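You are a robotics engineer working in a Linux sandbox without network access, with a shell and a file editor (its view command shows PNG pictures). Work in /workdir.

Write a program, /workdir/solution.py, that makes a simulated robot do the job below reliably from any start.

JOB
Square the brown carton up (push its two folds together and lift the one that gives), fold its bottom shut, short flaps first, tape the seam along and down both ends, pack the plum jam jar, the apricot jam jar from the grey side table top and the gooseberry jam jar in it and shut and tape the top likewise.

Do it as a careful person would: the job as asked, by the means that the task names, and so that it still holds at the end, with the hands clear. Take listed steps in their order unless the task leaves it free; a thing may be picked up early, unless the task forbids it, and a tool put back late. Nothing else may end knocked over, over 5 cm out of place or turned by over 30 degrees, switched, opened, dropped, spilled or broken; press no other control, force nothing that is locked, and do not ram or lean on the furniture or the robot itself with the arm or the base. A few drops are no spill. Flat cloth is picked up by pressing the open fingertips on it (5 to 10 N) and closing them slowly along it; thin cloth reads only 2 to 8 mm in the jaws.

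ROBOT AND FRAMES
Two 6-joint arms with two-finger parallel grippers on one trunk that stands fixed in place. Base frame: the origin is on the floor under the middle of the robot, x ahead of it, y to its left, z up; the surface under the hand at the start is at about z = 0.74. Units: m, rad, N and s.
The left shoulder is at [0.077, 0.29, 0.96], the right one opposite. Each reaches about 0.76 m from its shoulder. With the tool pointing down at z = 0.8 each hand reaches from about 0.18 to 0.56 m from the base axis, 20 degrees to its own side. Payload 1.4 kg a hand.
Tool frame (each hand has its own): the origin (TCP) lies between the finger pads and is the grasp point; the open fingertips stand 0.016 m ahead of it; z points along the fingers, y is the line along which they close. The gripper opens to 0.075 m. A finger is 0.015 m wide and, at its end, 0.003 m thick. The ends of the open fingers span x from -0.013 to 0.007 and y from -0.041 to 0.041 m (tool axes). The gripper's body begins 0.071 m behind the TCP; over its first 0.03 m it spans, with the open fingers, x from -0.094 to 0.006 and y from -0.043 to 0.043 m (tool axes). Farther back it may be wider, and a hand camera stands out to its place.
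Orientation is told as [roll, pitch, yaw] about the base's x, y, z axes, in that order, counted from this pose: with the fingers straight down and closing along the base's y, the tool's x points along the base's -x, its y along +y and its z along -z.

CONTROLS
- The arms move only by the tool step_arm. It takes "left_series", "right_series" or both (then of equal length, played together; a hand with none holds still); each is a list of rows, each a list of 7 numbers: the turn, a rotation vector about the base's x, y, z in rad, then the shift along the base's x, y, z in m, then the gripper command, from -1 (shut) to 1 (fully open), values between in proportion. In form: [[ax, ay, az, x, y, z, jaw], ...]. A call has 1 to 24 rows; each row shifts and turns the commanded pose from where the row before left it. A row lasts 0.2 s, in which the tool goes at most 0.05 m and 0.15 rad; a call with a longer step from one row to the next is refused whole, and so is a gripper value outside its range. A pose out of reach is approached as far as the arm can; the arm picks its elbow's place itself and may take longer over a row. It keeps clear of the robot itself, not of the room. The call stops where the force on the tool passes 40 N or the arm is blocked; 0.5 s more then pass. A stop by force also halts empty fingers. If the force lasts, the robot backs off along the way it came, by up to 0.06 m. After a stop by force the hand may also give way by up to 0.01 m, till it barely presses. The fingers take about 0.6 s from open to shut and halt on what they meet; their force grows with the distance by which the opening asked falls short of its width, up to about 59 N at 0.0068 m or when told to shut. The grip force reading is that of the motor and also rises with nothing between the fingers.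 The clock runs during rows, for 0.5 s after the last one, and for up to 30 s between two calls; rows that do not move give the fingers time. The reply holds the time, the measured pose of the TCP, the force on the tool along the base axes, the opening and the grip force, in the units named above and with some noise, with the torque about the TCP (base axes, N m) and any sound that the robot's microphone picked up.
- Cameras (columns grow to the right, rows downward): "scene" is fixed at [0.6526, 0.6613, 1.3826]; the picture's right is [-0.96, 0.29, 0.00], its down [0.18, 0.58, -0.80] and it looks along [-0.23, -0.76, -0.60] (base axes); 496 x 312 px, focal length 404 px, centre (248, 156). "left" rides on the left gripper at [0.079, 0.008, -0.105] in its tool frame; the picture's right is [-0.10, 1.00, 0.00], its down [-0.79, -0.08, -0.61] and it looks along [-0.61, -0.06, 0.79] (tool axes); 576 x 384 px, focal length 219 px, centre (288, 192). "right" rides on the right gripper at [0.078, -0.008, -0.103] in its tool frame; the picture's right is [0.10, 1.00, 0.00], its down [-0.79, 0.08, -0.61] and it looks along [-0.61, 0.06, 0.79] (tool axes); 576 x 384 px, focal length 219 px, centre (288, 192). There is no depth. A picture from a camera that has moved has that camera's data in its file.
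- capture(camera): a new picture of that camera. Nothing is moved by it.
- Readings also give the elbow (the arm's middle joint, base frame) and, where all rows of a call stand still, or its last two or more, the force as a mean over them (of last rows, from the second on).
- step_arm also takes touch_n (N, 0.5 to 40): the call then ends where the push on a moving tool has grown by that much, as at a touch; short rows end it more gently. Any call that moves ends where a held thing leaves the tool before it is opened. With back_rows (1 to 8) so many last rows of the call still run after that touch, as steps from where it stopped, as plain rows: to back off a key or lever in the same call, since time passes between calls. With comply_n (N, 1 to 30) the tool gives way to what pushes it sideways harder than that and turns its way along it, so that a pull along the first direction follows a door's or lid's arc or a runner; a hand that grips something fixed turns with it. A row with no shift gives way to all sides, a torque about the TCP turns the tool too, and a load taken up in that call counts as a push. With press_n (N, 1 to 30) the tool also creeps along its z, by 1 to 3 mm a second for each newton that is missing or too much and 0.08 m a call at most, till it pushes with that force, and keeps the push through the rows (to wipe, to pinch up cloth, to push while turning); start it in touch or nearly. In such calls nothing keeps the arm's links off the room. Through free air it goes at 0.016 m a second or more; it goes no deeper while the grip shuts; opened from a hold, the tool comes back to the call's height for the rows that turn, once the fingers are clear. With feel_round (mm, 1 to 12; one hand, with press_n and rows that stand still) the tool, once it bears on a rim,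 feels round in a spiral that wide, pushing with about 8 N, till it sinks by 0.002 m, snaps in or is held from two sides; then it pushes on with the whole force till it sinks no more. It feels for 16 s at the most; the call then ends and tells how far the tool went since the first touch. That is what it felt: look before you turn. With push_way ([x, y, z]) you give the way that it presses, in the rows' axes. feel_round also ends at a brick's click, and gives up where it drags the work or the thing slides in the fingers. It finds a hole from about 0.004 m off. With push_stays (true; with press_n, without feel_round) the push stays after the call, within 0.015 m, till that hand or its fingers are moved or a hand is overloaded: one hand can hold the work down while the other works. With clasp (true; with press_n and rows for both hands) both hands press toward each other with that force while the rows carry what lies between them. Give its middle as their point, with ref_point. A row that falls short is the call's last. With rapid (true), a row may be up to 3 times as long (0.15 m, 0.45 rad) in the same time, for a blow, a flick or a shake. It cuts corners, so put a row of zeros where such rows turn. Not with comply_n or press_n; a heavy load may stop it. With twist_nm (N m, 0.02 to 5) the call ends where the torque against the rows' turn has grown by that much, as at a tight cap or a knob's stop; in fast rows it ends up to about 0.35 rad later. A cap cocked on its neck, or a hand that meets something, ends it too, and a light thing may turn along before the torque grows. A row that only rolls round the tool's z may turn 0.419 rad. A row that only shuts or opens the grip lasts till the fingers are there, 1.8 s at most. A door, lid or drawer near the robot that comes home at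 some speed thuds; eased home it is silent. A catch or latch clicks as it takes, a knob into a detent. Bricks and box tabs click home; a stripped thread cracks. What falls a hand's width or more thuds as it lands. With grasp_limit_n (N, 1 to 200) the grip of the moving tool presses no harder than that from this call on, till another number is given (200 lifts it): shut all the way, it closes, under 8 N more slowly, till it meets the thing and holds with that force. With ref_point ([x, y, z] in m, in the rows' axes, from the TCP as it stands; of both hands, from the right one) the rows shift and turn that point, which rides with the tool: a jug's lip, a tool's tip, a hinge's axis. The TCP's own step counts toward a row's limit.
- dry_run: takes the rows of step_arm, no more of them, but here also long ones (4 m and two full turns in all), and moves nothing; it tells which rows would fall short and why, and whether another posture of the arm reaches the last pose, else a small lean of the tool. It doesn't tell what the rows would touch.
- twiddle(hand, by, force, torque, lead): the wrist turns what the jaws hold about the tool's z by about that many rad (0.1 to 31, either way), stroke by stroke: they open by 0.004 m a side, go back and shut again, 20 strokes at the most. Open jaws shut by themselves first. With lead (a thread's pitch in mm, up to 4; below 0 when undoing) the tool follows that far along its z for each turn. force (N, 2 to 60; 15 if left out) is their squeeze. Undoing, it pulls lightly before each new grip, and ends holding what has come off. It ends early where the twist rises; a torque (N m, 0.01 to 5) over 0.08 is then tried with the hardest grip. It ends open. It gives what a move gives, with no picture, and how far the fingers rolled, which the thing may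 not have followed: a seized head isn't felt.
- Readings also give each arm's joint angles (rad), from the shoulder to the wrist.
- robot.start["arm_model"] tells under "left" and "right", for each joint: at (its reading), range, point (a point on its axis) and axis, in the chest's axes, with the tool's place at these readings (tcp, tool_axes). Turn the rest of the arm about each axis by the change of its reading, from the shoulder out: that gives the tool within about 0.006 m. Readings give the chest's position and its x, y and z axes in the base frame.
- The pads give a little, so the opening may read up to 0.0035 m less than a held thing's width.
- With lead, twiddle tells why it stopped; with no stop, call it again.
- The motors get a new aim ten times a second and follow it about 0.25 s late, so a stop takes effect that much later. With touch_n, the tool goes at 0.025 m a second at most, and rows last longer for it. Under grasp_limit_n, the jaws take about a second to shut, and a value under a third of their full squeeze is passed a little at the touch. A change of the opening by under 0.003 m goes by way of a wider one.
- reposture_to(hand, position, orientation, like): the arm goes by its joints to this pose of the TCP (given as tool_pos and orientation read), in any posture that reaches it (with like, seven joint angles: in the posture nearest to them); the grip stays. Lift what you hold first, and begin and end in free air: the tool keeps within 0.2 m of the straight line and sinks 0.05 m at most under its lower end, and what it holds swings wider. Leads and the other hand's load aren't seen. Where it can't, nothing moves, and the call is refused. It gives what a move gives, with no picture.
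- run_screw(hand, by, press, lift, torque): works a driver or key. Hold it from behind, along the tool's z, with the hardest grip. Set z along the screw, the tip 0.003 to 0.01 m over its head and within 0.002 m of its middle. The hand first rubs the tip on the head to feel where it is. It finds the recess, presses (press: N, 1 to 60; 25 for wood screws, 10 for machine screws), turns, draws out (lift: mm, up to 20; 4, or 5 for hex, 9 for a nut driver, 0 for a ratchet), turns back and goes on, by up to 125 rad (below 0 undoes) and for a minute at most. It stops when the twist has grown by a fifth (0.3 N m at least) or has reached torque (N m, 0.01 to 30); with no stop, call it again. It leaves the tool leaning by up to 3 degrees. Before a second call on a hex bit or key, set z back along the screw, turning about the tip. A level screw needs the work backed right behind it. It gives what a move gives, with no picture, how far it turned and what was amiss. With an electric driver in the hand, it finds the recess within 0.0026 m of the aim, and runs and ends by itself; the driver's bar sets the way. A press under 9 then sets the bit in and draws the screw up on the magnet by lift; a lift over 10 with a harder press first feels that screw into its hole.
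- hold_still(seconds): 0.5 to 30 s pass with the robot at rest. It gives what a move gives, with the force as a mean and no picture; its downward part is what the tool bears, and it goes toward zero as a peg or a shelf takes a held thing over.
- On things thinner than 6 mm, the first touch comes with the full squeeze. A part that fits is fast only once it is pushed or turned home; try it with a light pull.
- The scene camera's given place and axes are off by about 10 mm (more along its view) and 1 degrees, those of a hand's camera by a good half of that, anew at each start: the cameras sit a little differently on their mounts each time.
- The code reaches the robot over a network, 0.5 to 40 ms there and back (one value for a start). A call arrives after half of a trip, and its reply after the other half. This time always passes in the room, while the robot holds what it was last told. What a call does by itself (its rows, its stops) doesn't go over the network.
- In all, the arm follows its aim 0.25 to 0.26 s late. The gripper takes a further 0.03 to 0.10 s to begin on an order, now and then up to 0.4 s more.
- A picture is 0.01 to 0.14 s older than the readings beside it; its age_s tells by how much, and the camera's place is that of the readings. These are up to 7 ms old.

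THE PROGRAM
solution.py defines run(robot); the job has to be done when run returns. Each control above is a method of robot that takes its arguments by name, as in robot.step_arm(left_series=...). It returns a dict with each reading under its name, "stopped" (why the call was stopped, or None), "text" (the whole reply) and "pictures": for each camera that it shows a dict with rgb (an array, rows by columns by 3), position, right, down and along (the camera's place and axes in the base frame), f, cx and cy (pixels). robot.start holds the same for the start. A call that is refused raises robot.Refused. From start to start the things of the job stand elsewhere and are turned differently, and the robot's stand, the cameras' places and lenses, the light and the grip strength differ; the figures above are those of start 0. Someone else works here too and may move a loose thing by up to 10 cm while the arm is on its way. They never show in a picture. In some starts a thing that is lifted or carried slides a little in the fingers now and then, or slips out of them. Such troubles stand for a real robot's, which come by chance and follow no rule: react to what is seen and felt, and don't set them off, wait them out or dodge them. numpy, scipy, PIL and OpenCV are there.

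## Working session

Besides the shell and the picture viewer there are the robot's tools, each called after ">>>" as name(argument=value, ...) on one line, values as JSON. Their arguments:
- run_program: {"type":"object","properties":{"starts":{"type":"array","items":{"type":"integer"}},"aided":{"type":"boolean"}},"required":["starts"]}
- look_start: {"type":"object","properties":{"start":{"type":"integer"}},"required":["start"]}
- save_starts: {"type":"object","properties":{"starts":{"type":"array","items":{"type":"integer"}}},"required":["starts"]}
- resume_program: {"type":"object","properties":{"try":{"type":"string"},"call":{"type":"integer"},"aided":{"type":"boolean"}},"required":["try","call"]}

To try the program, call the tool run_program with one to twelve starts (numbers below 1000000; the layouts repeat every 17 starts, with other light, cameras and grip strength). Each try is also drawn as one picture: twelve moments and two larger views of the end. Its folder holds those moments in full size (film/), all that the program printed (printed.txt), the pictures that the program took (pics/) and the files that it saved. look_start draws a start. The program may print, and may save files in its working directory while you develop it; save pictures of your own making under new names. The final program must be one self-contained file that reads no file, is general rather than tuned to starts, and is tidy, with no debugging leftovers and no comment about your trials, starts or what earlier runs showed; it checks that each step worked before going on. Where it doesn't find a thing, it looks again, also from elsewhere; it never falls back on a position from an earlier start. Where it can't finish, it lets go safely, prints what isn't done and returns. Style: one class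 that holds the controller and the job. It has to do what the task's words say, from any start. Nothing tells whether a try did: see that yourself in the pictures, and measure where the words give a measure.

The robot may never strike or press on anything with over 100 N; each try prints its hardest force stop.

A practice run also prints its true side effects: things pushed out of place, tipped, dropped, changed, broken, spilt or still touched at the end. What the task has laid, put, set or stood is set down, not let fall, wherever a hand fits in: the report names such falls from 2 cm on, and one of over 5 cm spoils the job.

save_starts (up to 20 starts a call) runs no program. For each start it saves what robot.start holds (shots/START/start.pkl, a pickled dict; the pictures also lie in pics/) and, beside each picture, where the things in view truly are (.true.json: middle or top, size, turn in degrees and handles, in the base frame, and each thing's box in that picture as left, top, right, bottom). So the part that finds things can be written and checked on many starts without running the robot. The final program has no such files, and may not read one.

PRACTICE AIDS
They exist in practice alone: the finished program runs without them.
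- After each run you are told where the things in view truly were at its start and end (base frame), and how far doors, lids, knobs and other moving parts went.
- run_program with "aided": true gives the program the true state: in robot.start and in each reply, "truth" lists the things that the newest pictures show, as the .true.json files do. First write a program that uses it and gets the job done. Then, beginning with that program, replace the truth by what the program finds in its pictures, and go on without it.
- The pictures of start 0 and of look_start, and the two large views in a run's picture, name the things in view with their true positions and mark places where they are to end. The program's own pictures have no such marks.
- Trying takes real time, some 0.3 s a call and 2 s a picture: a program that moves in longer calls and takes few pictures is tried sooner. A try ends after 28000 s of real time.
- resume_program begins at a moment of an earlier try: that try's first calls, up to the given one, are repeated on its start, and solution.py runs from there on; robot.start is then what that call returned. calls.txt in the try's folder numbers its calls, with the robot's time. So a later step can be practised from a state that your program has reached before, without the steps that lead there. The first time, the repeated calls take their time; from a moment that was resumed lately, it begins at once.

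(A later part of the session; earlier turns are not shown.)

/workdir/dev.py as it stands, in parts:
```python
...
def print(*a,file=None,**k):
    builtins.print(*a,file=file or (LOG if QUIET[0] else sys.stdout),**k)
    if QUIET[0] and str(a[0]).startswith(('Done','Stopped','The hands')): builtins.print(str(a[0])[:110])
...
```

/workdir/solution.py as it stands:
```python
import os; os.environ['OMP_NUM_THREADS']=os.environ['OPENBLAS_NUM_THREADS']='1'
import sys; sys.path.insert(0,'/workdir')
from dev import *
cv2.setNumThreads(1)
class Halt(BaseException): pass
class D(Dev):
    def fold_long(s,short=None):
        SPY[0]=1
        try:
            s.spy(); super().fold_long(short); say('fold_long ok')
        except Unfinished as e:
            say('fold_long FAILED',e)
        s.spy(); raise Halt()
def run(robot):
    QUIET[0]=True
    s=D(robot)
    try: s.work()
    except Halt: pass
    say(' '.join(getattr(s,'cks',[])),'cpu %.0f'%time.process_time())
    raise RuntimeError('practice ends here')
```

```bash
cd /workdir; cp bak/solution_087.py solution.py; sed -n '/CK overfolded/,$p' runs/089_start44/log.txt | cut -c1-230
```

```text
CK overfolded call 288 t 524 cpu 30
     truth 11 res 1.1 moved (-3,-1,1) (-0.1,0.0,-0.2) open 87.2 lb:95 rb:96
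stroke left ('front', 'bottom') (0.0,0.8,-1.0)
stroke right ('back', 'bottom') (0.5,0.0,1.0)
     confirm the carton right 35933 0.01
    1 l 0>2(0,0,-2)(0.0,0.0,0.0) r 0>2(0,0,-3)(0.0,0.0,0.0) 
     truth 12 res 1.2 moved (-1,0,1) (0.0,0.0,-0.6) open 87.2 lb:95 bb:2 rb:92
         l flap 2 outer(-64,56,-1) inner(-64,57,25) w26 give(13,-9,2,1,-6,11)  r flap 2 outer(34,53,-1) inner(34,59,25) w26 give(7,3,-6,-16,-12,10)
    2 l 6>9(0,0,-3)(0.0,0.0,-0.2) r 6>8(-1,-1,-3)(0.0,0.0,-0.3) 
     truth 12 res 1.4 moved (-1,0,1) (0.0,0.0,-0.5) open 87.2 fb:7 lb:95 bb:7 rb:92
         l flap 7 outer(-64,56,0) inner(-64,60,25) w26 give(32,-8,9,-12,-46,17)  r flap 7 outer(34,54,0) inner(35,62,25) w26 give(9,0,-10,-61,-44,18)
    3 l 12>13(1,-1,-2)(0.0,-0.1,-0.5) r 12>12(-1,-1,0)(-0.2,-0.1,-0.6) 
     truth 12 res 0.9 moved (-2,1,1) (-0.1,0.0,-0.2) open 87.2 fb:9 lb:95 bb:10 rb:92
         l flap 10 outer(-63,57,1) inner(-64,61,26) w26 give(37,-2,12,-11,-71,26)  r flap 10 outer(34,54,0) inner(34,64,24) w26 give(9,1,-3,-88,-59,24)
    4 l 18>17(1,-1,1)(0.1,-0.2,-0.6) r 18>16(-1,-1,2)(-0.3,-0.4,-0.5) 
     truth 12 res 1.2 moved (-2,1,1) (0.0,0.0,-0.2) open 87.2 fb:12 lb:95 bb:14 rb:92
         l flap 12 outer(-63,57,1) inner(-64,63,27) w26 give(45,7,14,-4,-91,32)  r flap 14 outer(34,54,0) inner(35,67,23) w26 give(13,13,-9,-98,-63,25)
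    5 l 25>19(0,1,5)(0.3,-0.4,-0.4) r 25>23(-1,-1,2)(-0.3,-0.7,-0.1) 
     truth 12 res 1.2 moved (-2,1,1) (0.0,0.0,-0.2) open 87.2 fb:14 lb:95 bb:21 rb:92
         l flap 14 outer(-63,56,1) inner(-63,62,27) w26 give(49,18,17,6,-104,39)  r flap 22 outer(34,54,0) inner(34,71,21) w26 give(15,14,2,-101,-57,23)
    5 l 25>20(0,1,4)(0.6,-0.5,0.0) r 25>23(0,-1,2)(-0.3,-0.9,0.3) 
     truth 12 res 1.2 moved (-2,1,1) (0.0,0.0,-0.2) open 87.2 fb:14 lb:95 bb:22 rb:92
         l flap 14 outer(-63,56,1) inner(-63,62,27) w26 give(51,19,17,5,-112,37)  r flap 22 outer(34,54,0) inner(34,71,20) w26 give(15,14,4,-105,-57,23)
    6 l 33>26(0,1,6)(0.8,-0.4,0.5) r 33>29(-7,12,4)(-0.3,-1.1,0.8) 
     truth 12 res 1.3 moved (-2,1,1) (0.0,0.1,-0.2) open 87.2 fb:20 lb:95 bb:26 rb:92
         l flap 20 outer(-63,56,1) inner(-63,65,26) w26 give(51,32,22,14,-114,40)  r flap 26 outer(41,42,-1) inner(41,61,18) w26 give(13,14,-11,-110,-44,21)
    6 l 33>32(0,0,1)(1.0,-0.4,1.1) r 33>29(-7,11,4)(-0.9,0.1,0.7) 
     truth 12 res 1.0 moved (-2,1,1) (0.0,0.1,-0.1) open 87.2 fb:26 lb:95 bb:26 rb:92
         l flap 27 outer(-63,57,0) inner(-63,68,24) w26 give(46,26,32,2,-121,39)  r flap 26 outer(41,43,0) inner(41,61,19) w26 give(11,10,-18,-131,-48,24)
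    6 l 33>32(0,0,1)(1.1,-0.4,1.2) r 33>30(-5,10,3)(-1.5,1.2,0.5) 
     truth 12 res 1.1 moved (-1,3,1) (0.0,0.0,1.0) open 87.2 fb:27 lb:95 bb:26 rb:92
         l flap 27 outer(-63,57,0) inner(-64,68,24) w26 give(47,27,30,2,-122,39)  r flap 26 outer(41,43,0) inner(41,62,19) w26 give(12,6,-23,-147,-51,30)
    6 l 33>34(0,1,-1)(1.2,-0.4,1.3) r 33>33(2,5,0)(-2.0,2.2,0.4) 
     truth 12 res 0.9 moved (4,9,1) (0.0,0.0,4.6) open 87.2 fb:32 lb:95 bb:26 rb:92
         l flap 32 outer(-64,57,0) inner(-66,71,22) w26 give(48,27,21,16,-115,41)  r flap 26 outer(41,46,-1) inner(39,65,18) w26 give(16,3,-22,-138,-58,34)
    7 l 40>67(1,-14,-28)(1.0,-0.1,1.1) r 42>46(7,-17,-4)(-1.8,2.8,-0.3) 
     truth 12 res 0.7 moved (24,53,5) (1.2,-1.0,12.3) open 87.9 fb:26 lb:95 bb:9 rb:90
         l flap 27 outer(-67,80,74) inner(-74,93,95) w26 give(12,26,23,25,-42,25)  r flap 10 outer(40,50,-4) inner(36,64,17) w26 give(6,16,-7,-57,-41,27)
    7 l 40>70(8,-3,-31)(0.5,-1.1,-1.3) r 42>50(3,-15,-8)(-1.4,1.4,-0.6) 
     truth 12 res 1.1 moved (23,56,1) (0.0,0.0,13.5) open 87.5 fb:26 lb:95 bb:9 rb:90
         l flap 27 outer(-72,70,75) inner(-80,82,97) w26 give(1,15,8,8,-3,9)  r flap 9 outer(43,45,-4) inner(38,60,16) w26 give(4,10,-6,-20,-14,13)
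    7 l 40>61(6,4,-21)(0.3,-1.4,-3.8) r 42>50(2,-12,-8)(-1.4,0.2,-2.0) 
     truth 12 res 1.0 moved (23,56,1) (0.0,0.0,13.6) open 87.5 fb:26 lb:95 bb:9 rb:90
         l flap 27 outer(-68,66,65) inner(-75,78,87) w26 give(0,6,0,-1,12,2)  r flap 10 outer(44,44,-5) inner(39,58,15) w26 give(1,8,-3,6,-1,2)
    7 l 40>53(2,6,-13)(-0.2,-1.0,-5.6) r 42>48(2,-8,-6)(-1.5,-0.7,-3.4) 
     truth 12 res 1.0 moved (22,54,3) (0.7,-0.7,13.6) open 87.5 fb:26 lb:95 bb:9 rb:90
         l flap 27 outer(-63,65,55) inner(-69,76,77) w26 give(-5,-3,-1,-3,5,1)  r flap 10 outer(45,42,-5) inner(40,56,16) w26 give(-1,7,-1,21,5,-3)
    7 l 40>48(-1,5,-8)(-1.0,-0.4,-6.9) r 42>45(0,-4,-4)(-1.5,-1.2,-4.6) 
     truth 12 res 1.2 moved (20,52,6) (1.7,-1.3,13.4) open 87.5 fb:26 lb:95 bb:9 rb:90
         l flap 27 outer(-60,63,48) inner(-66,75,69) w26 give(-3,-13,1,-2,13,2)  r flap 10 outer(48,41,-5) inner(43,54,16) w26 give(-2,6,3,19,9,-3)
    7 l 40>41(-2,4,-1)(-2.0,0.3,-7.9) r 42>44(0,-2,-3)(-1.5,-1.5,-5.4) 
     truth 12 res 1.2 moved (20,50,8) (2.1,-1.8,13.3) open 87.4 fb:26 lb:95 bb:9 rb:90
         l flap 27 outer(-58,64,39) inner(-64,77,61) w26 give(2,-14,4,-3,14,1)  r flap 10 outer(49,40,-4) inner(44,53,17) w26 give(-3,8,-1,27,9,-3)
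    8 l 42>41(-2,2,0)(-2.5,0.5,-7.9) r 50>48(0,-1,2)(-1.6,-2.4,-5.6) 
     truth 12 res 0.9 moved (25,41,5) (1.2,-1.1,9.4) open 87.4 fb:26 lb:95 bb:9 rb:90
         l flap 27 outer(-63,68,40) inner(-67,80,63) w26 give(3,-11,6,-1,10,3)  r flap 10 outer(49,37,-3) inner(45,51,18) w26 give(-4,11,14,16,3,0)
    9 l 42>42(-1,2,-1)(-2.9,0.8,-7.7) r 58>53(0,0,5)(-1.6,-3.2,-4.8) 
     truth 12 res 1.1 moved (33,28,1) (0.0,0.0,3.7) open 87.4 fb:26 lb:95 bb:8 rb:90
         l flap 27 outer(-72,72,44) inner(-73,83,67) w26 give(3,-13,9,-6,4,5)  r flap 9 outer(48,34,-3) inner(47,49,18) w26 give(-2,26,12,17,3,1)
    9 l 42>43(-1,2,-1)(-3.1,0.9,-7.6) r 58>53(-1,0,4)(-1.6,-3.1,-3.4) 
     truth 12 res 1.1 moved (33,28,1) (0.0,0.0,3.7) open 87.4 fb:26 lb:95 bb:8 rb:90
         l flap 27 outer(-72,71,45) inner(-73,83,67) w26 give(6,-14,10,-4,5,3)  r flap 9 outer(49,33,-2) inner(47,49,19) w26 give(-1,30,14,11,4,3)
    10 l 43>45(1,1,-3)(-3.3,1.0,-7.6) r 66>57(-2,-5,8)(-1.6,-3.3,-1.8) 
     truth 12 res 1.0 moved (38,31,1) (0.0,0.0,2.6) open 88.1 fb:26 lb:95 bb:8 rb:90 bt:-4 ft:2
         l flap 27 outer(-73,75,53) inner(-74,86,76) w26 give(3,-8,1,1,1,3)  r flap 9 outer(49,32,-1) inner(49,49,19) w26 give(4,49,31,9,27,8)
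    10 l 43>45(1,1,-3)(-3.2,1.0,-7.6) r 66>59(-1,-6,7)(-1.8,-3.4,0.1) 
     truth 12 res 0.9 moved (39,32,1) (0.0,-0.1,2.3) open 88.3 fb:26 lb:95 bb:8 rb:90 bt:-5 ft:3
         l flap 27 outer(-73,75,55) inner(-74,87,78) w26 give(3,-10,4,-4,2,3)  r flap 9 outer(49,32,-2) inner(48,48,19) w26 give(4,55,31,18,40,5)
    10 l 43>45(0,0,-2)(-3.1,1.1,-7.6) r 66>59(-1,-6,6)(-1.9,-3.7,1.6) 
     truth 12 res 1.0 moved (39,32,1) (0.1,0.0,2.3) open 88.3 fb:26 lb:95 bb:8 rb:90 bt:-6 ft:4
         l flap 27 outer(-72,77,55) inner(-73,89,78) w26 give(3,-10,5,-5,0,3)  r flap 9 outer(48,31,-2) inner(48,48,19) w27 give(3,61,34,24,51,4)
    10 l 43>44(0,0,-2)(-3.1,1.0,-7.6) r 66>60(-1,-7,6)(-2.1,-4.0,2.9) 
     truth 12 res 1.1 moved (40,33,1) (0.0,0.0,2.3) open 88.3 fb:26 lb:95 bb:8 rb:90 bt:-6 ft:4
         l flap 27 outer(-72,78,56) inner(-73,89,78) w26 give(2,-8,4,-3,0,3)  r flap 9 outer(48,31,-2) inner(48,48,19) w27 give(3,65,40,26,62,3)
    10 l 43>44(0,0,-2)(-3.1,1.0,-7.6) r 66>60(-1,-7,5)(-2.2,-4.4,4.1) 
     truth 12 res 1.0 moved (40,33,1) (0.2,-0.1,2.2) open 88.3 fb:26 lb:95 bb:8 rb:90 bt:-7 ft:4
         l flap 27 outer(-72,78,56) inner(-73,89,79) w26 give(3,-10,7,-6,1,3)  r flap 9 outer(48,31,-2) inner(48,48,19) w27 give(1,68,46,31,73,0)
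    10 l 43>44(0,0,-2)(-3.1,1.0,-7.6) r 66>60(0,-7,5)(-2.3,-4.9,5.2) 
     truth 12 res 1.0 moved (41,34,1) (0.1,-0.2,2.4) open 88.3 fb:26 lb:95 bb:8 rb:90 bt:-7 ft:4
         l flap 27 outer(-72,78,56) inner(-73,90,79) w26 give(2,-9,4,-3,1,3)  r flap 9 outer(48,31,-2) inner(47,48,19) w27 give(2,73,46,43,85,-2)
   [351] STOP stopped in row 4 (right hand): the held thing left the tool; the commanded pose is now the measured one
fold_long FAILED a flap does not give
     truth 12 res 1.1 moved (13,27,1) (0.0,-0.1,8.0) open 88.2 fb:23 lb:95 bb:8 rb:89
found:69 gun:88 placed:135 opened:189 squared:189 standing:211 short:241 overfolded:288 cpu 31
```

```bash
cd /workdir; sed -n '/CK short/,$p' runs/089_start64/log.txt | grep -v '^ *truth' | cut -c1-230
```

```text
CK short call 247 t 424 cpu 30
pinch -0.09999999999999998 1 0.2
     fit 0.951
[268]      carton True moved (-3,0,0) y (0.00,0.00,-1.00) open 87.6 lb:90 rb:54
pinch 5.551115123125783e-17 -1 0.1
     fit 0.963
[289]      carton True moved (-5,6,0) y (0.00,0.00,-1.00) open 87.7 lb:90 rb:89
   [290] STOP stopped in row 13 (right hand): the arm was blocked (forearm on something outside); the commanded pose is now the measured one
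      gaps left {} (0.44,0.37,1.16,1.35,0.86,-1.52)
      gaps right {} (0.42,0.16,2.11,1.33,2.21,-0.26)
Trying again: a move was cut short: stopped in row 13 (right hand): the arm was blocked (forearm on something outside); the commanded pose is now the measured one.
!290 a move was cut short: stopped in row 13 (right hand): the arm was bloc @travel<look_at<seek<refind_gun<ready_gun
     lb:92 rb:94 | F (1,-1,3) 130.0 90 
[298]      gun True (0.98,0.92) err(3,-2,0) 1.2 tilt 0
[301]      gun True (0.98,0.88) err(6,0,0) 1.0 tilt 0
CK overfolded call 302 t 551 cpu 35
stroke left ('front', 'bottom') (0.0,0.8,-1.0)
stroke right ('back', 'bottom') (0.5,0.2,1.0)
     confirm the carton right 30980 0.03
    1 l 0>5(-1,1,-6)(0.0,0.0,0.0) r 0>2(0,0,-3)(0.0,0.0,0.0) 
         l flap 2 outer(-64,55,1) inner(-65,56,27) w26 give(7,-7,-2,-1,-8,3)  r flap 2 outer(39,53,0) inner(38,58,25) w26 give(5,6,-9,-13,-8,5)
    2 l 6>11(-1,0,-6)(-0.2,0.1,-0.5) r 6>9(0,-1,-3)(0.0,0.0,-0.3) 
         l flap 6 outer(-63,56,2) inner(-64,59,28) w27 give(23,-7,2,2,-52,15)  r flap 7 outer(39,54,0) inner(38,62,24) w26 give(10,-2,-8,-62,-36,16)
    3 l 12>14(-1,0,-3)(-0.4,0.1,-0.9) r 12>12(0,-1,0)(-0.1,-0.1,-0.7) 
         l flap 8 outer(-63,56,2) inner(-64,60,29) w27 give(30,1,-4,19,-70,21)  r flap 10 outer(39,54,0) inner(38,64,24) w26 give(13,-2,-2,-91,-43,19)
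    4 l 18>18(0,0,0)(-0.6,0.0,-1.2) r 18>16(0,-1,2)(-0.1,-0.2,-0.6) 
         l flap 11 outer(-63,56,3) inner(-64,62,29) w27 give(39,4,12,13,-88,29)  r flap 13 outer(39,54,0) inner(38,66,23) w26 give(15,6,-2,-110,-52,20)
    5 l 25>20(0,1,5)(-0.5,-0.2,-1.2) r 25>22(-1,0,3)(-0.1,-0.5,-0.3) 
         l flap 12 outer(-63,56,3) inner(-64,61,29) w27 give(41,15,11,31,-109,32)  r flap 19 outer(39,54,0) inner(38,69,21) w26 give(17,11,3,-114,-43,21)
    5 l 25>21(0,1,4)(-0.4,-0.1,-0.8) r 25>22(-1,0,3)(-0.1,-0.7,0.2) 
         l flap 13 outer(-63,56,3) inner(-64,62,30) w27 give(43,17,6,38,-115,33)  r flap 19 outer(39,54,0) inner(38,69,21) w26 give(17,13,2,-119,-43,20)
    6 l 33>25(0,1,7)(-0.4,-0.1,-0.5) r 33>32(-1,1,1)(0.0,-0.7,0.8) 
         l flap 14 outer(-63,56,4) inner(-64,62,30) w27 give(46,25,16,43,-111,39)  r flap 32 outer(39,54,-1) inner(38,74,15) w26 give(14,14,8,-102,-30,20)
    6 l 33>26(0,1,6)(-0.1,-0.1,0.2) r 33>32(-1,1,1)(-0.1,-0.7,0.8) 
         l flap 16 outer(-63,56,3) inner(-64,62,30) w27 give(47,29,11,51,-124,41)  r flap 32 outer(39,54,-1) inner(38,74,15) w26 give(14,13,8,-106,-27,20)
    6 l 33>28(0,1,5)(0.1,-0.1,0.7) r 33>34(-1,1,-1)(-0.3,-0.6,0.9) 
         l flap 17 outer(-63,56,3) inner(-64,63,29) w27 give(50,30,12,53,-129,37)  r flap 35 outer(40,54,-2) inner(38,75,13) w26 give(13,14,-1,-93,-21,17)
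    6 l 33>30(0,0,3)(0.2,-0.1,1.1) r 33>34(-1,1,-1)(-0.5,-0.5,0.5) 
         l flap 19 outer(-63,56,3) inner(-64,64,28) w27 give(50,30,14,52,-133,38)  r flap 35 outer(39,54,-2) inner(38,75,13) w26 give(12,14,-3,-92,-20,17)
    7 l 40>37(0,-1,3)(0.3,0.1,1.4) r 42>42(-1,2,0)(-0.7,-0.3,0.2) 
         l flap 27 outer(-63,56,1) inner(-65,68,26) w27 give(49,34,26,49,-116,41)  r flap 44 outer(40,53,-2) inner(38,77,8) w26 give(11,10,7,-84,-7,14)
    8 l 42>43(0,-2,-1)(0.4,0.0,1.6) r 50>50(-2,3,0)(-0.9,-0.1,0.0) 
         l flap 34 outer(-64,56,0) inner(-65,71,23) w27 give(44,38,18,56,-112,40)  r flap 53 outer(40,53,-3) inner(38,78,3) w26 give(9,14,4,-72,-6,10)
    9 l 42>44(0,-3,-3)(0.5,-0.2,1.5) r 58>58(-2,4,0)(-1.1,0.2,-0.2) 
         l flap 36 outer(-64,56,0) inner(-65,72,21) w27 give(42,38,17,58,-102,39)  r flap 61 outer(40,52,-3) inner(39,78,-2) w26 give(10,9,10,-79,1,12)
    10 l 43>46(0,-2,-3)(0.5,-0.4,1.3) r 66>67(-3,5,-1)(-1.3,0.5,-0.4) 
         l flap 38 outer(-64,56,-1) inner(-65,72,20) w27 give(39,37,18,58,-96,35)  r flap 70 outer(39,77,-7) inner(40,52,-4) w26 give(12,24,7,-79,0,8)
    11 l 48>50(0,-2,-2)(0.4,-0.4,1.1) r 77>80(-3,2,-3)(-1.5,0.7,-0.7) 
         l flap 43 outer(-64,56,-2) inner(-65,74,18) w27 give(35,40,22,63,-83,31)  r flap 82 outer(39,79,-13) inner(40,55,-5) w26 give(10,20,11,-65,16,7)
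    12 l 55>56(0,-1,-2)(0.3,-0.4,1.0) r 88>89(-2,1,-1)(-1.8,0.3,-1.4) 
         l flap 51 outer(-64,55,-3) inner(-65,75,14) w27 give(30,45,26,67,-64,29)  r flap 90 outer(38,78,-17) inner(39,56,-5) w26 give(8,29,10,-41,29,0)
    13 l 62>65(1,0,-3)(0.0,0.0,0.0) 
         l flap 58 outer(-65,51,-3) inner(-67,73,11) w27 give(23,45,31,101,-51,25)
    14 l 69>69(0,1,0)(-0.1,0.0,-0.3) 
         l flap 62 outer(-65,49,-4) inner(-66,73,9) w27 give(18,46,41,94,-46,23)
    15 l 76>71(0,3,5)(-0.1,0.1,-0.3) 
         l flap 64 outer(-65,48,-4) inner(-66,72,8) w27 give(16,58,37,104,-40,22)
    15 l 76>71(0,3,4)(0.3,0.3,0.3) 
         l flap 64 outer(-65,49,-4) inner(-66,73,9) w27 give(18,62,34,109,-46,24)
    16 l 83>80(-1,1,2)(0.7,0.5,0.7) 
         l flap 77 outer(-64,49,-5) inner(-65,75,1) w27 give(13,63,34,119,-27,24)
[357] |l tip(-67.2,-52.9,72.9) e(-2.2,2.9,0.9) r1 F(0.1,10.0,0.1) w26.2 |r tip(-42.6,-51.3,89.4) e(0.0,1.4,-2.5) r1 F(0.4,7.7,-0.4) w0.0
steep 0.49999999999919476
[361] |l tip(-65.7,-51.2,72.6) e(-0.7,4.6,0.6) r1 F(0.4,13.3,-0.1) w26.2
fold_long ok
found:69 gun:88 placed:140 opened:193 squared:193 standing:215 short:247 
!290 a move was cut short: stopped in row 13 (right hand): the arm was bloc @travel<look_at<seek<refind_gun<ready_gun
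 overfolded:302 cpu 36
```

```bash
cd /workdir; python - <<'EOF'
import re,glob
for fn in sorted(glob.glob('runs/0[78][0-9]*/log.txt')):
    if fn<'runs/079': continue
    out=[];cur=None
    for l in open(fn):
        if l.startswith('stroke'):
            nm='L' if ('front' in l or 'back' in l) else 'S'; nm+='b' if 'bottom' in l else 't'
            if cur is None or cur[2]: cur=[nm,0,0]; out.append(cur)
        m=re.findall(r'([lr]) -?\d+>-?\d+\((-?\d+),(-?\d+),(-?\d+)\)',l)
        if m and cur: cur[2]+=1; cur[1]=min(cur[1],*[int(x[3]) for x in m])
    print(fn[5:17],' '.join('%s%d/%d'%tuple(c) for c in out))
EOF
sed -n '/def fit_carton/,/def confirm_gun/p' src/ca_sight.py | head -150; grep -n "SPRINGBACK\b.*=\|PADS_APART =\|BRACE =\|^LONG\|^FLAP\|^CARD\|^STIFF\|^FRICTION" src/*.py | head
```

```text
079_start19/ Sb-5/13 Lb-6/18 St-4/12 Lt-5/20 St-10/17 Lt-10/40 Lt-40/30 Lt-26/29
079_start20/ Sb-3/13 Lb-10/27 Lb-26/28 Lb-26/28 St-8/13 Lt-6/30 Lt-29/30
079_start21/ Sb-8/13 Lb-6/17 Lb-26/28 St-4/13 Lt-8/22 St-9/19 Lt-5/29 Lt-40/28 Lt-31/29
079_start22/ Sb-7/12 Lb-7/19
079_start23/ Sb-6/12 Lb-6/17 St-5/13 Lt-9/20 St-8/17 Lt-6/16 Lt-8/10 St-8/18 Lt-9/35
079_start25/ Sb-9/13 Lb-5/17 Lb-27/26 Lb-27/26 Lb0/0
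079_start26/ Sb-8/12 Lb-8/22 Lb-25/29 Lb-26/34 Lb-19/27
079_start27/ Sb-8/12 Lb-9/23 St-7/14 Lt-10/19 St-9/20 Lt-13/18 Lt-31/25 Lt-31/36
079_start28/ Sb-6/14 Lb-6/19 Lb-24/26 Lb0/0
079_start29/ Sb-6/12 Lb-6/23 St-7/12 Lt-12/37 Lt-19/27 Lt-39/27 Lt-39/27
079_start31/ Sb-7/13 Lb-10/25 St-9/12 Lt-3/16 Lt-6/11 St-11/20 Lt-8/42
079_start33/ Sb-7/13 Lb-10/25 Lb-26/28 Lb-27/29 St-8/14 Lt-7/30
080_start0/l 
081_start21/ Sb-8/13 Lb-8/23 St-5/12 Lt-10/37
081_start22/ Sb-7/12 Lb-8/22 Lb-31/26 Lb-30/27 St-5/12 Lt-5/34 Lt-22/30
081_start23/ Sb-5/13 Lb-7/17 St-5/13 Lt-5/41
081_start24/ Sb-8/13 Lb-6/18 St-8/13 Lt-12/37
081_start25/ Sb-9/13 Lb-6/18 St-5/13 Lt-8/29
081_start26/ Sb-4/13 Lb-9/18 St-7/13 Lt-10/35
081_start27/ Sb-2/13 Lb-9/25 St-7/12 Lt-8/37
081_start28/ Sb-8/13 Lb-7/18 St-8/13 Lt-11/42
081_start30/ Sb-6/13 Lb-6/18 St-5/12 Lt-12/37
081_start32/ Sb-9/13 Lb-7/18 Lb-26/26 Lb-26/26 St-7/12 Lt-7/29
081_start34/ Sb-9/12 Lb-8/20 St-12/18 Lt-20/48 Lt-30/26
081_start35/ Sb-8/13 Lb-8/18 St-9/13 Lt-13/38
082_start0/l 
089_start44/ Sb-6/12 Lb-31/25
089_start64/ Sb-7/13 Lb-6/21
    def fit_carton(self, views):
        """Fit the carton's place, its squareness and, if it stands, its upper flaps to views. Returns how well they agree."""
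        middle, axes, opening, flaps = self.middle(), self.axes, self.opening, dict(self.flaps)
        end = 'top' if axes[2, 1] > 0 else 'bottom'
        free = [(wall, end) for wall in WALLS if abs(axes[2, 1]) > 0.7 and end not in self.taped]

        def pieces(x):
            self.opening = opening + x[3] if min(opening, opening + x[3]) > 0.12 else FLAT
            self.flaps.update({name: min(flaps.get(name, 0.0) + change, np.pi / 2) for name, change in zip(free, x[4:])})
            self.axes, self.origin = turn(x[2] * UP) @ axes, np.zeros(3)
            corners = self.corners()
            self.origin = np.r_[(middle - self.middle())[:2] + x[:2], TABLE - corners[:, 2].min()]
            return (self.origin + corners).reshape(-1, 8, 3)

        def score(x):
            seen = covered(views, 'card', pieces(x))
            return seen - 800 * np.abs(x[4:]).sum() - 1000 * self.square * np.log1p(((self.opening - SQUARE) / 0.03) ** 2)

        x, steps = np.zeros(4 + len(free)), vec(0.012, 0.012, 0.08, 0.08, *[0.2] * len(free))
        x[:4] = climb(lambda pose: score(np.r_[pose, x[4:]]), steps[:4], self.random, 0.15)[1]
        for k, name in enumerate(free, 4):
            x = max([x] + [np.r_[x[:k], a - flaps.get(name, 0.0), x[k + 1:]] for a in np.arange(-0.35, 1.6, 0.12)], key=score)
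        x = x + climb(lambda more: score(x + more), 0.4 * steps, self.random, 0.06)[1]
        return agreement(views, 'card', pieces(x))

    def spot_carton(self, views):
        """Find the carton near where it should be, else lying in any way within a hand's length. Tells whether it showed."""
        origin, axes, opening, flaps, middle = self.origin, self.axes, self.opening, dict(self.flaps), self.middle()
        sure = self.fit_carton(views); print('     fit %.3f'%sure)
        if sure > 0.92:
            return True
        faces = [axes[:, 1], -axes[:, 1]] + [self.panel(wall)[1][:, 2] for wall in WALLS]
        ways = [(face, opening) for face in faces] if self.square else [(UP, a) for a in (FLAT, 0.4, 0.9, 1.5)]
        x, y, angle = grid(*[np.arange(-0.12, 0.121, 0.03)] * 2, np.arange(-1.5, 1.6, 0.3) if self.square else (-0.5, -0.25, 0, 0.25, 0.5))
        shifts, turns, fits = np.column_stack([x, y, 0 * x]) + middle, turn(angle[:, None] * UP), []
        for up, self.opening in ways:
            self.flaps, self.origin = dict(flaps), np.zeros(3)
            self.axes = turn(np.arccos(np.clip(up[2], -1, 1)) * unit(np.cross(up + 1e-6 * axes[:, 0], UP))) @ axes
            corners = self.corners() - self.middle()
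            shifts[:, 2] = TABLE - corners[:, 2].min()
            hull = corners[ConvexHull(corners).vertices]
            i = np.argmax([covered(views, 'card', [shift + hull @ M.T]) for shift, M in zip(shifts, turns)])
            self.origin, self.axes = shifts[i] - turns[i] @ self.middle(), turns[i] @ self.axes
            sure = self.fit_carton(views)
            fits.append((covered(views, 'card', self.corners().reshape(-1, 8, 3)) * (sure > 0.92), self.origin, self.axes, self.opening, self.flaps)); print('     class',f(up),'%.2f %.3f %d'%(self.opening,sure,fits[-1][0]))
        score, *state = max(fits, key=lambda fit: fit[0])
        self.origin, self.axes, self.opening, self.flaps = state if score > 0 else (origin, axes, opening, flaps)
        return score > 0

    def seek(self, what, spot, marks, hands):
        """Look for a thing where it should be; failing that, from other places and with the scene camera. Returns the last views."""
        views = []
        for hand in hands * (6 // len(hands)):
            if len(views) == 4:
                spot([self.look('scene')])
            wider = 0.06 * disc(0, 1, 4)[:, None] * (len(views) >= 2)
            views.append(self.look_at(hand, np.vstack(marks() + wider), views[-3:]))
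            if len(views) >= len(hands) and spot(views[-2:]):
                return views[-2:]
        raise Unfinished(f'{what} is not to be seen')

    def tape_shown(self, views):
        """How plainly the bottom's tape shows where it should; below zero if bare card shows there."""
        along, out = self.axes[:, 0], -self.axes[:, 1]
        face = self.middle() + (DEEP + CARD) / 2 * out
        strips = [(out, face + np.linspace(-0.08, 0.08, 6)[:, None] * along)]
        strips += [(end, face + (LONG / 2 + CARD) * end - vec(0.012, 0.024, 0.036)[:, None] * out) for end in (along, -along)]
        return sum(np.nansum(np.clip(contrast(view, line, np.cross(out, along)) - 0.18, -0.1, 0.1))
                   for view, (normal, line) in product(views, strips) if unit(view['place'] - line.mean(0)) @ normal > 0.25)

    def tell_ends(self, views):
        """With one end shut, the carton has the same outline either way round. Take the way that the tape bears out."""
        origin, axes, shown = self.origin, self.axes, self.tape_shown(views)
        centre, M = self.middle() + FLAP / 2 * axes[:, 1], turn(np.pi * axes[:, 0])
        self.origin, self.axes = centre + M @ (origin - centre), M @ axes; print('     ends %.2f %.2f'%(shown,self.tape_shown(views)))
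        if self.tape_shown(views) < shown + 0.15:
            self.origin, self.axes = origin, axes
        else:
            self.fit_carton(views)

    def refind_carton(self, hands=HANDS):
        views = self.seek('the carton', self.spot_carton, lambda: self.corners()[::5], hands)
        if self.tumbled and self.taped:
            self.tell_ends(views)

    def refind_gun(self):
        self.seek('the tape gun', self.spot_gun, lambda: self.gun[0] + GUN_BALLS[:, :3] @ self.gun[1].T, ('right',))

    def refind_jar(self, name, hand):
        """Look for a jar, first from where the hand is. Returns how far it is from where it was."""
        was = self.jars.get(name, self.leaflet[0] + self.leaflet[1] @ vec(-0.35, -0.18, 0))
        if not self.spot_jar(name, [self.look(hand)]):
            self.seek(f'the {name} jar', lambda views: self.spot_jar(name, views),
                      lambda: disc(self.jars.get(name, was) + 0.03 * UP, 0.08, 6), (hand, OTHER[hand]))
        return np.linalg.norm((self.jars[name] - was)[:2])

    def confirm(self, what, hand, colour, pieces, strays):
        """Make sure, just before the touch, that a thing has not been moved."""
        view = self.look(hand)
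        values = evidence(view, colour)[outline(view, pieces) > 0]; print('     confirm',what,hand,len(values),'%.2f'%(np.sum(values<-0.5)/(np.sum(np.abs(values)>0.5)+200)))
        if np.sum(values < -0.5) > strays * (np.sum(np.abs(values) > 0.5) + 200):
            raise Slipped(f'{what} is not where it was')

    def confirm_carton(self, hand):
        self.confirm('the carton', hand, 'card', self.corners().reshape(-1, 8, 3), 0.2)

    def confirm_gun(self, hand):
src/a_geometry.py:95:STIFFNESS = vec(80, 80, 80, 10, 10, 10)
src/a_geometry.py:96:FRICTION = vec(0.003, 0.006, 0.004, 0.005, 0.004, 0.004)
src/a_geometry.py:98:PADS_APART, BRACE = 0.026, 0.036
src/b_things.py:5:LONG, SHORT, DEEP, CARD, FLAP = 0.2, 0.14, 0.096, 0.004, 0.07
src/b_things.py:6:FLAT, SQUARE, SPRINGBACK = np.radians(2), np.radians(87.5), 0.57
```

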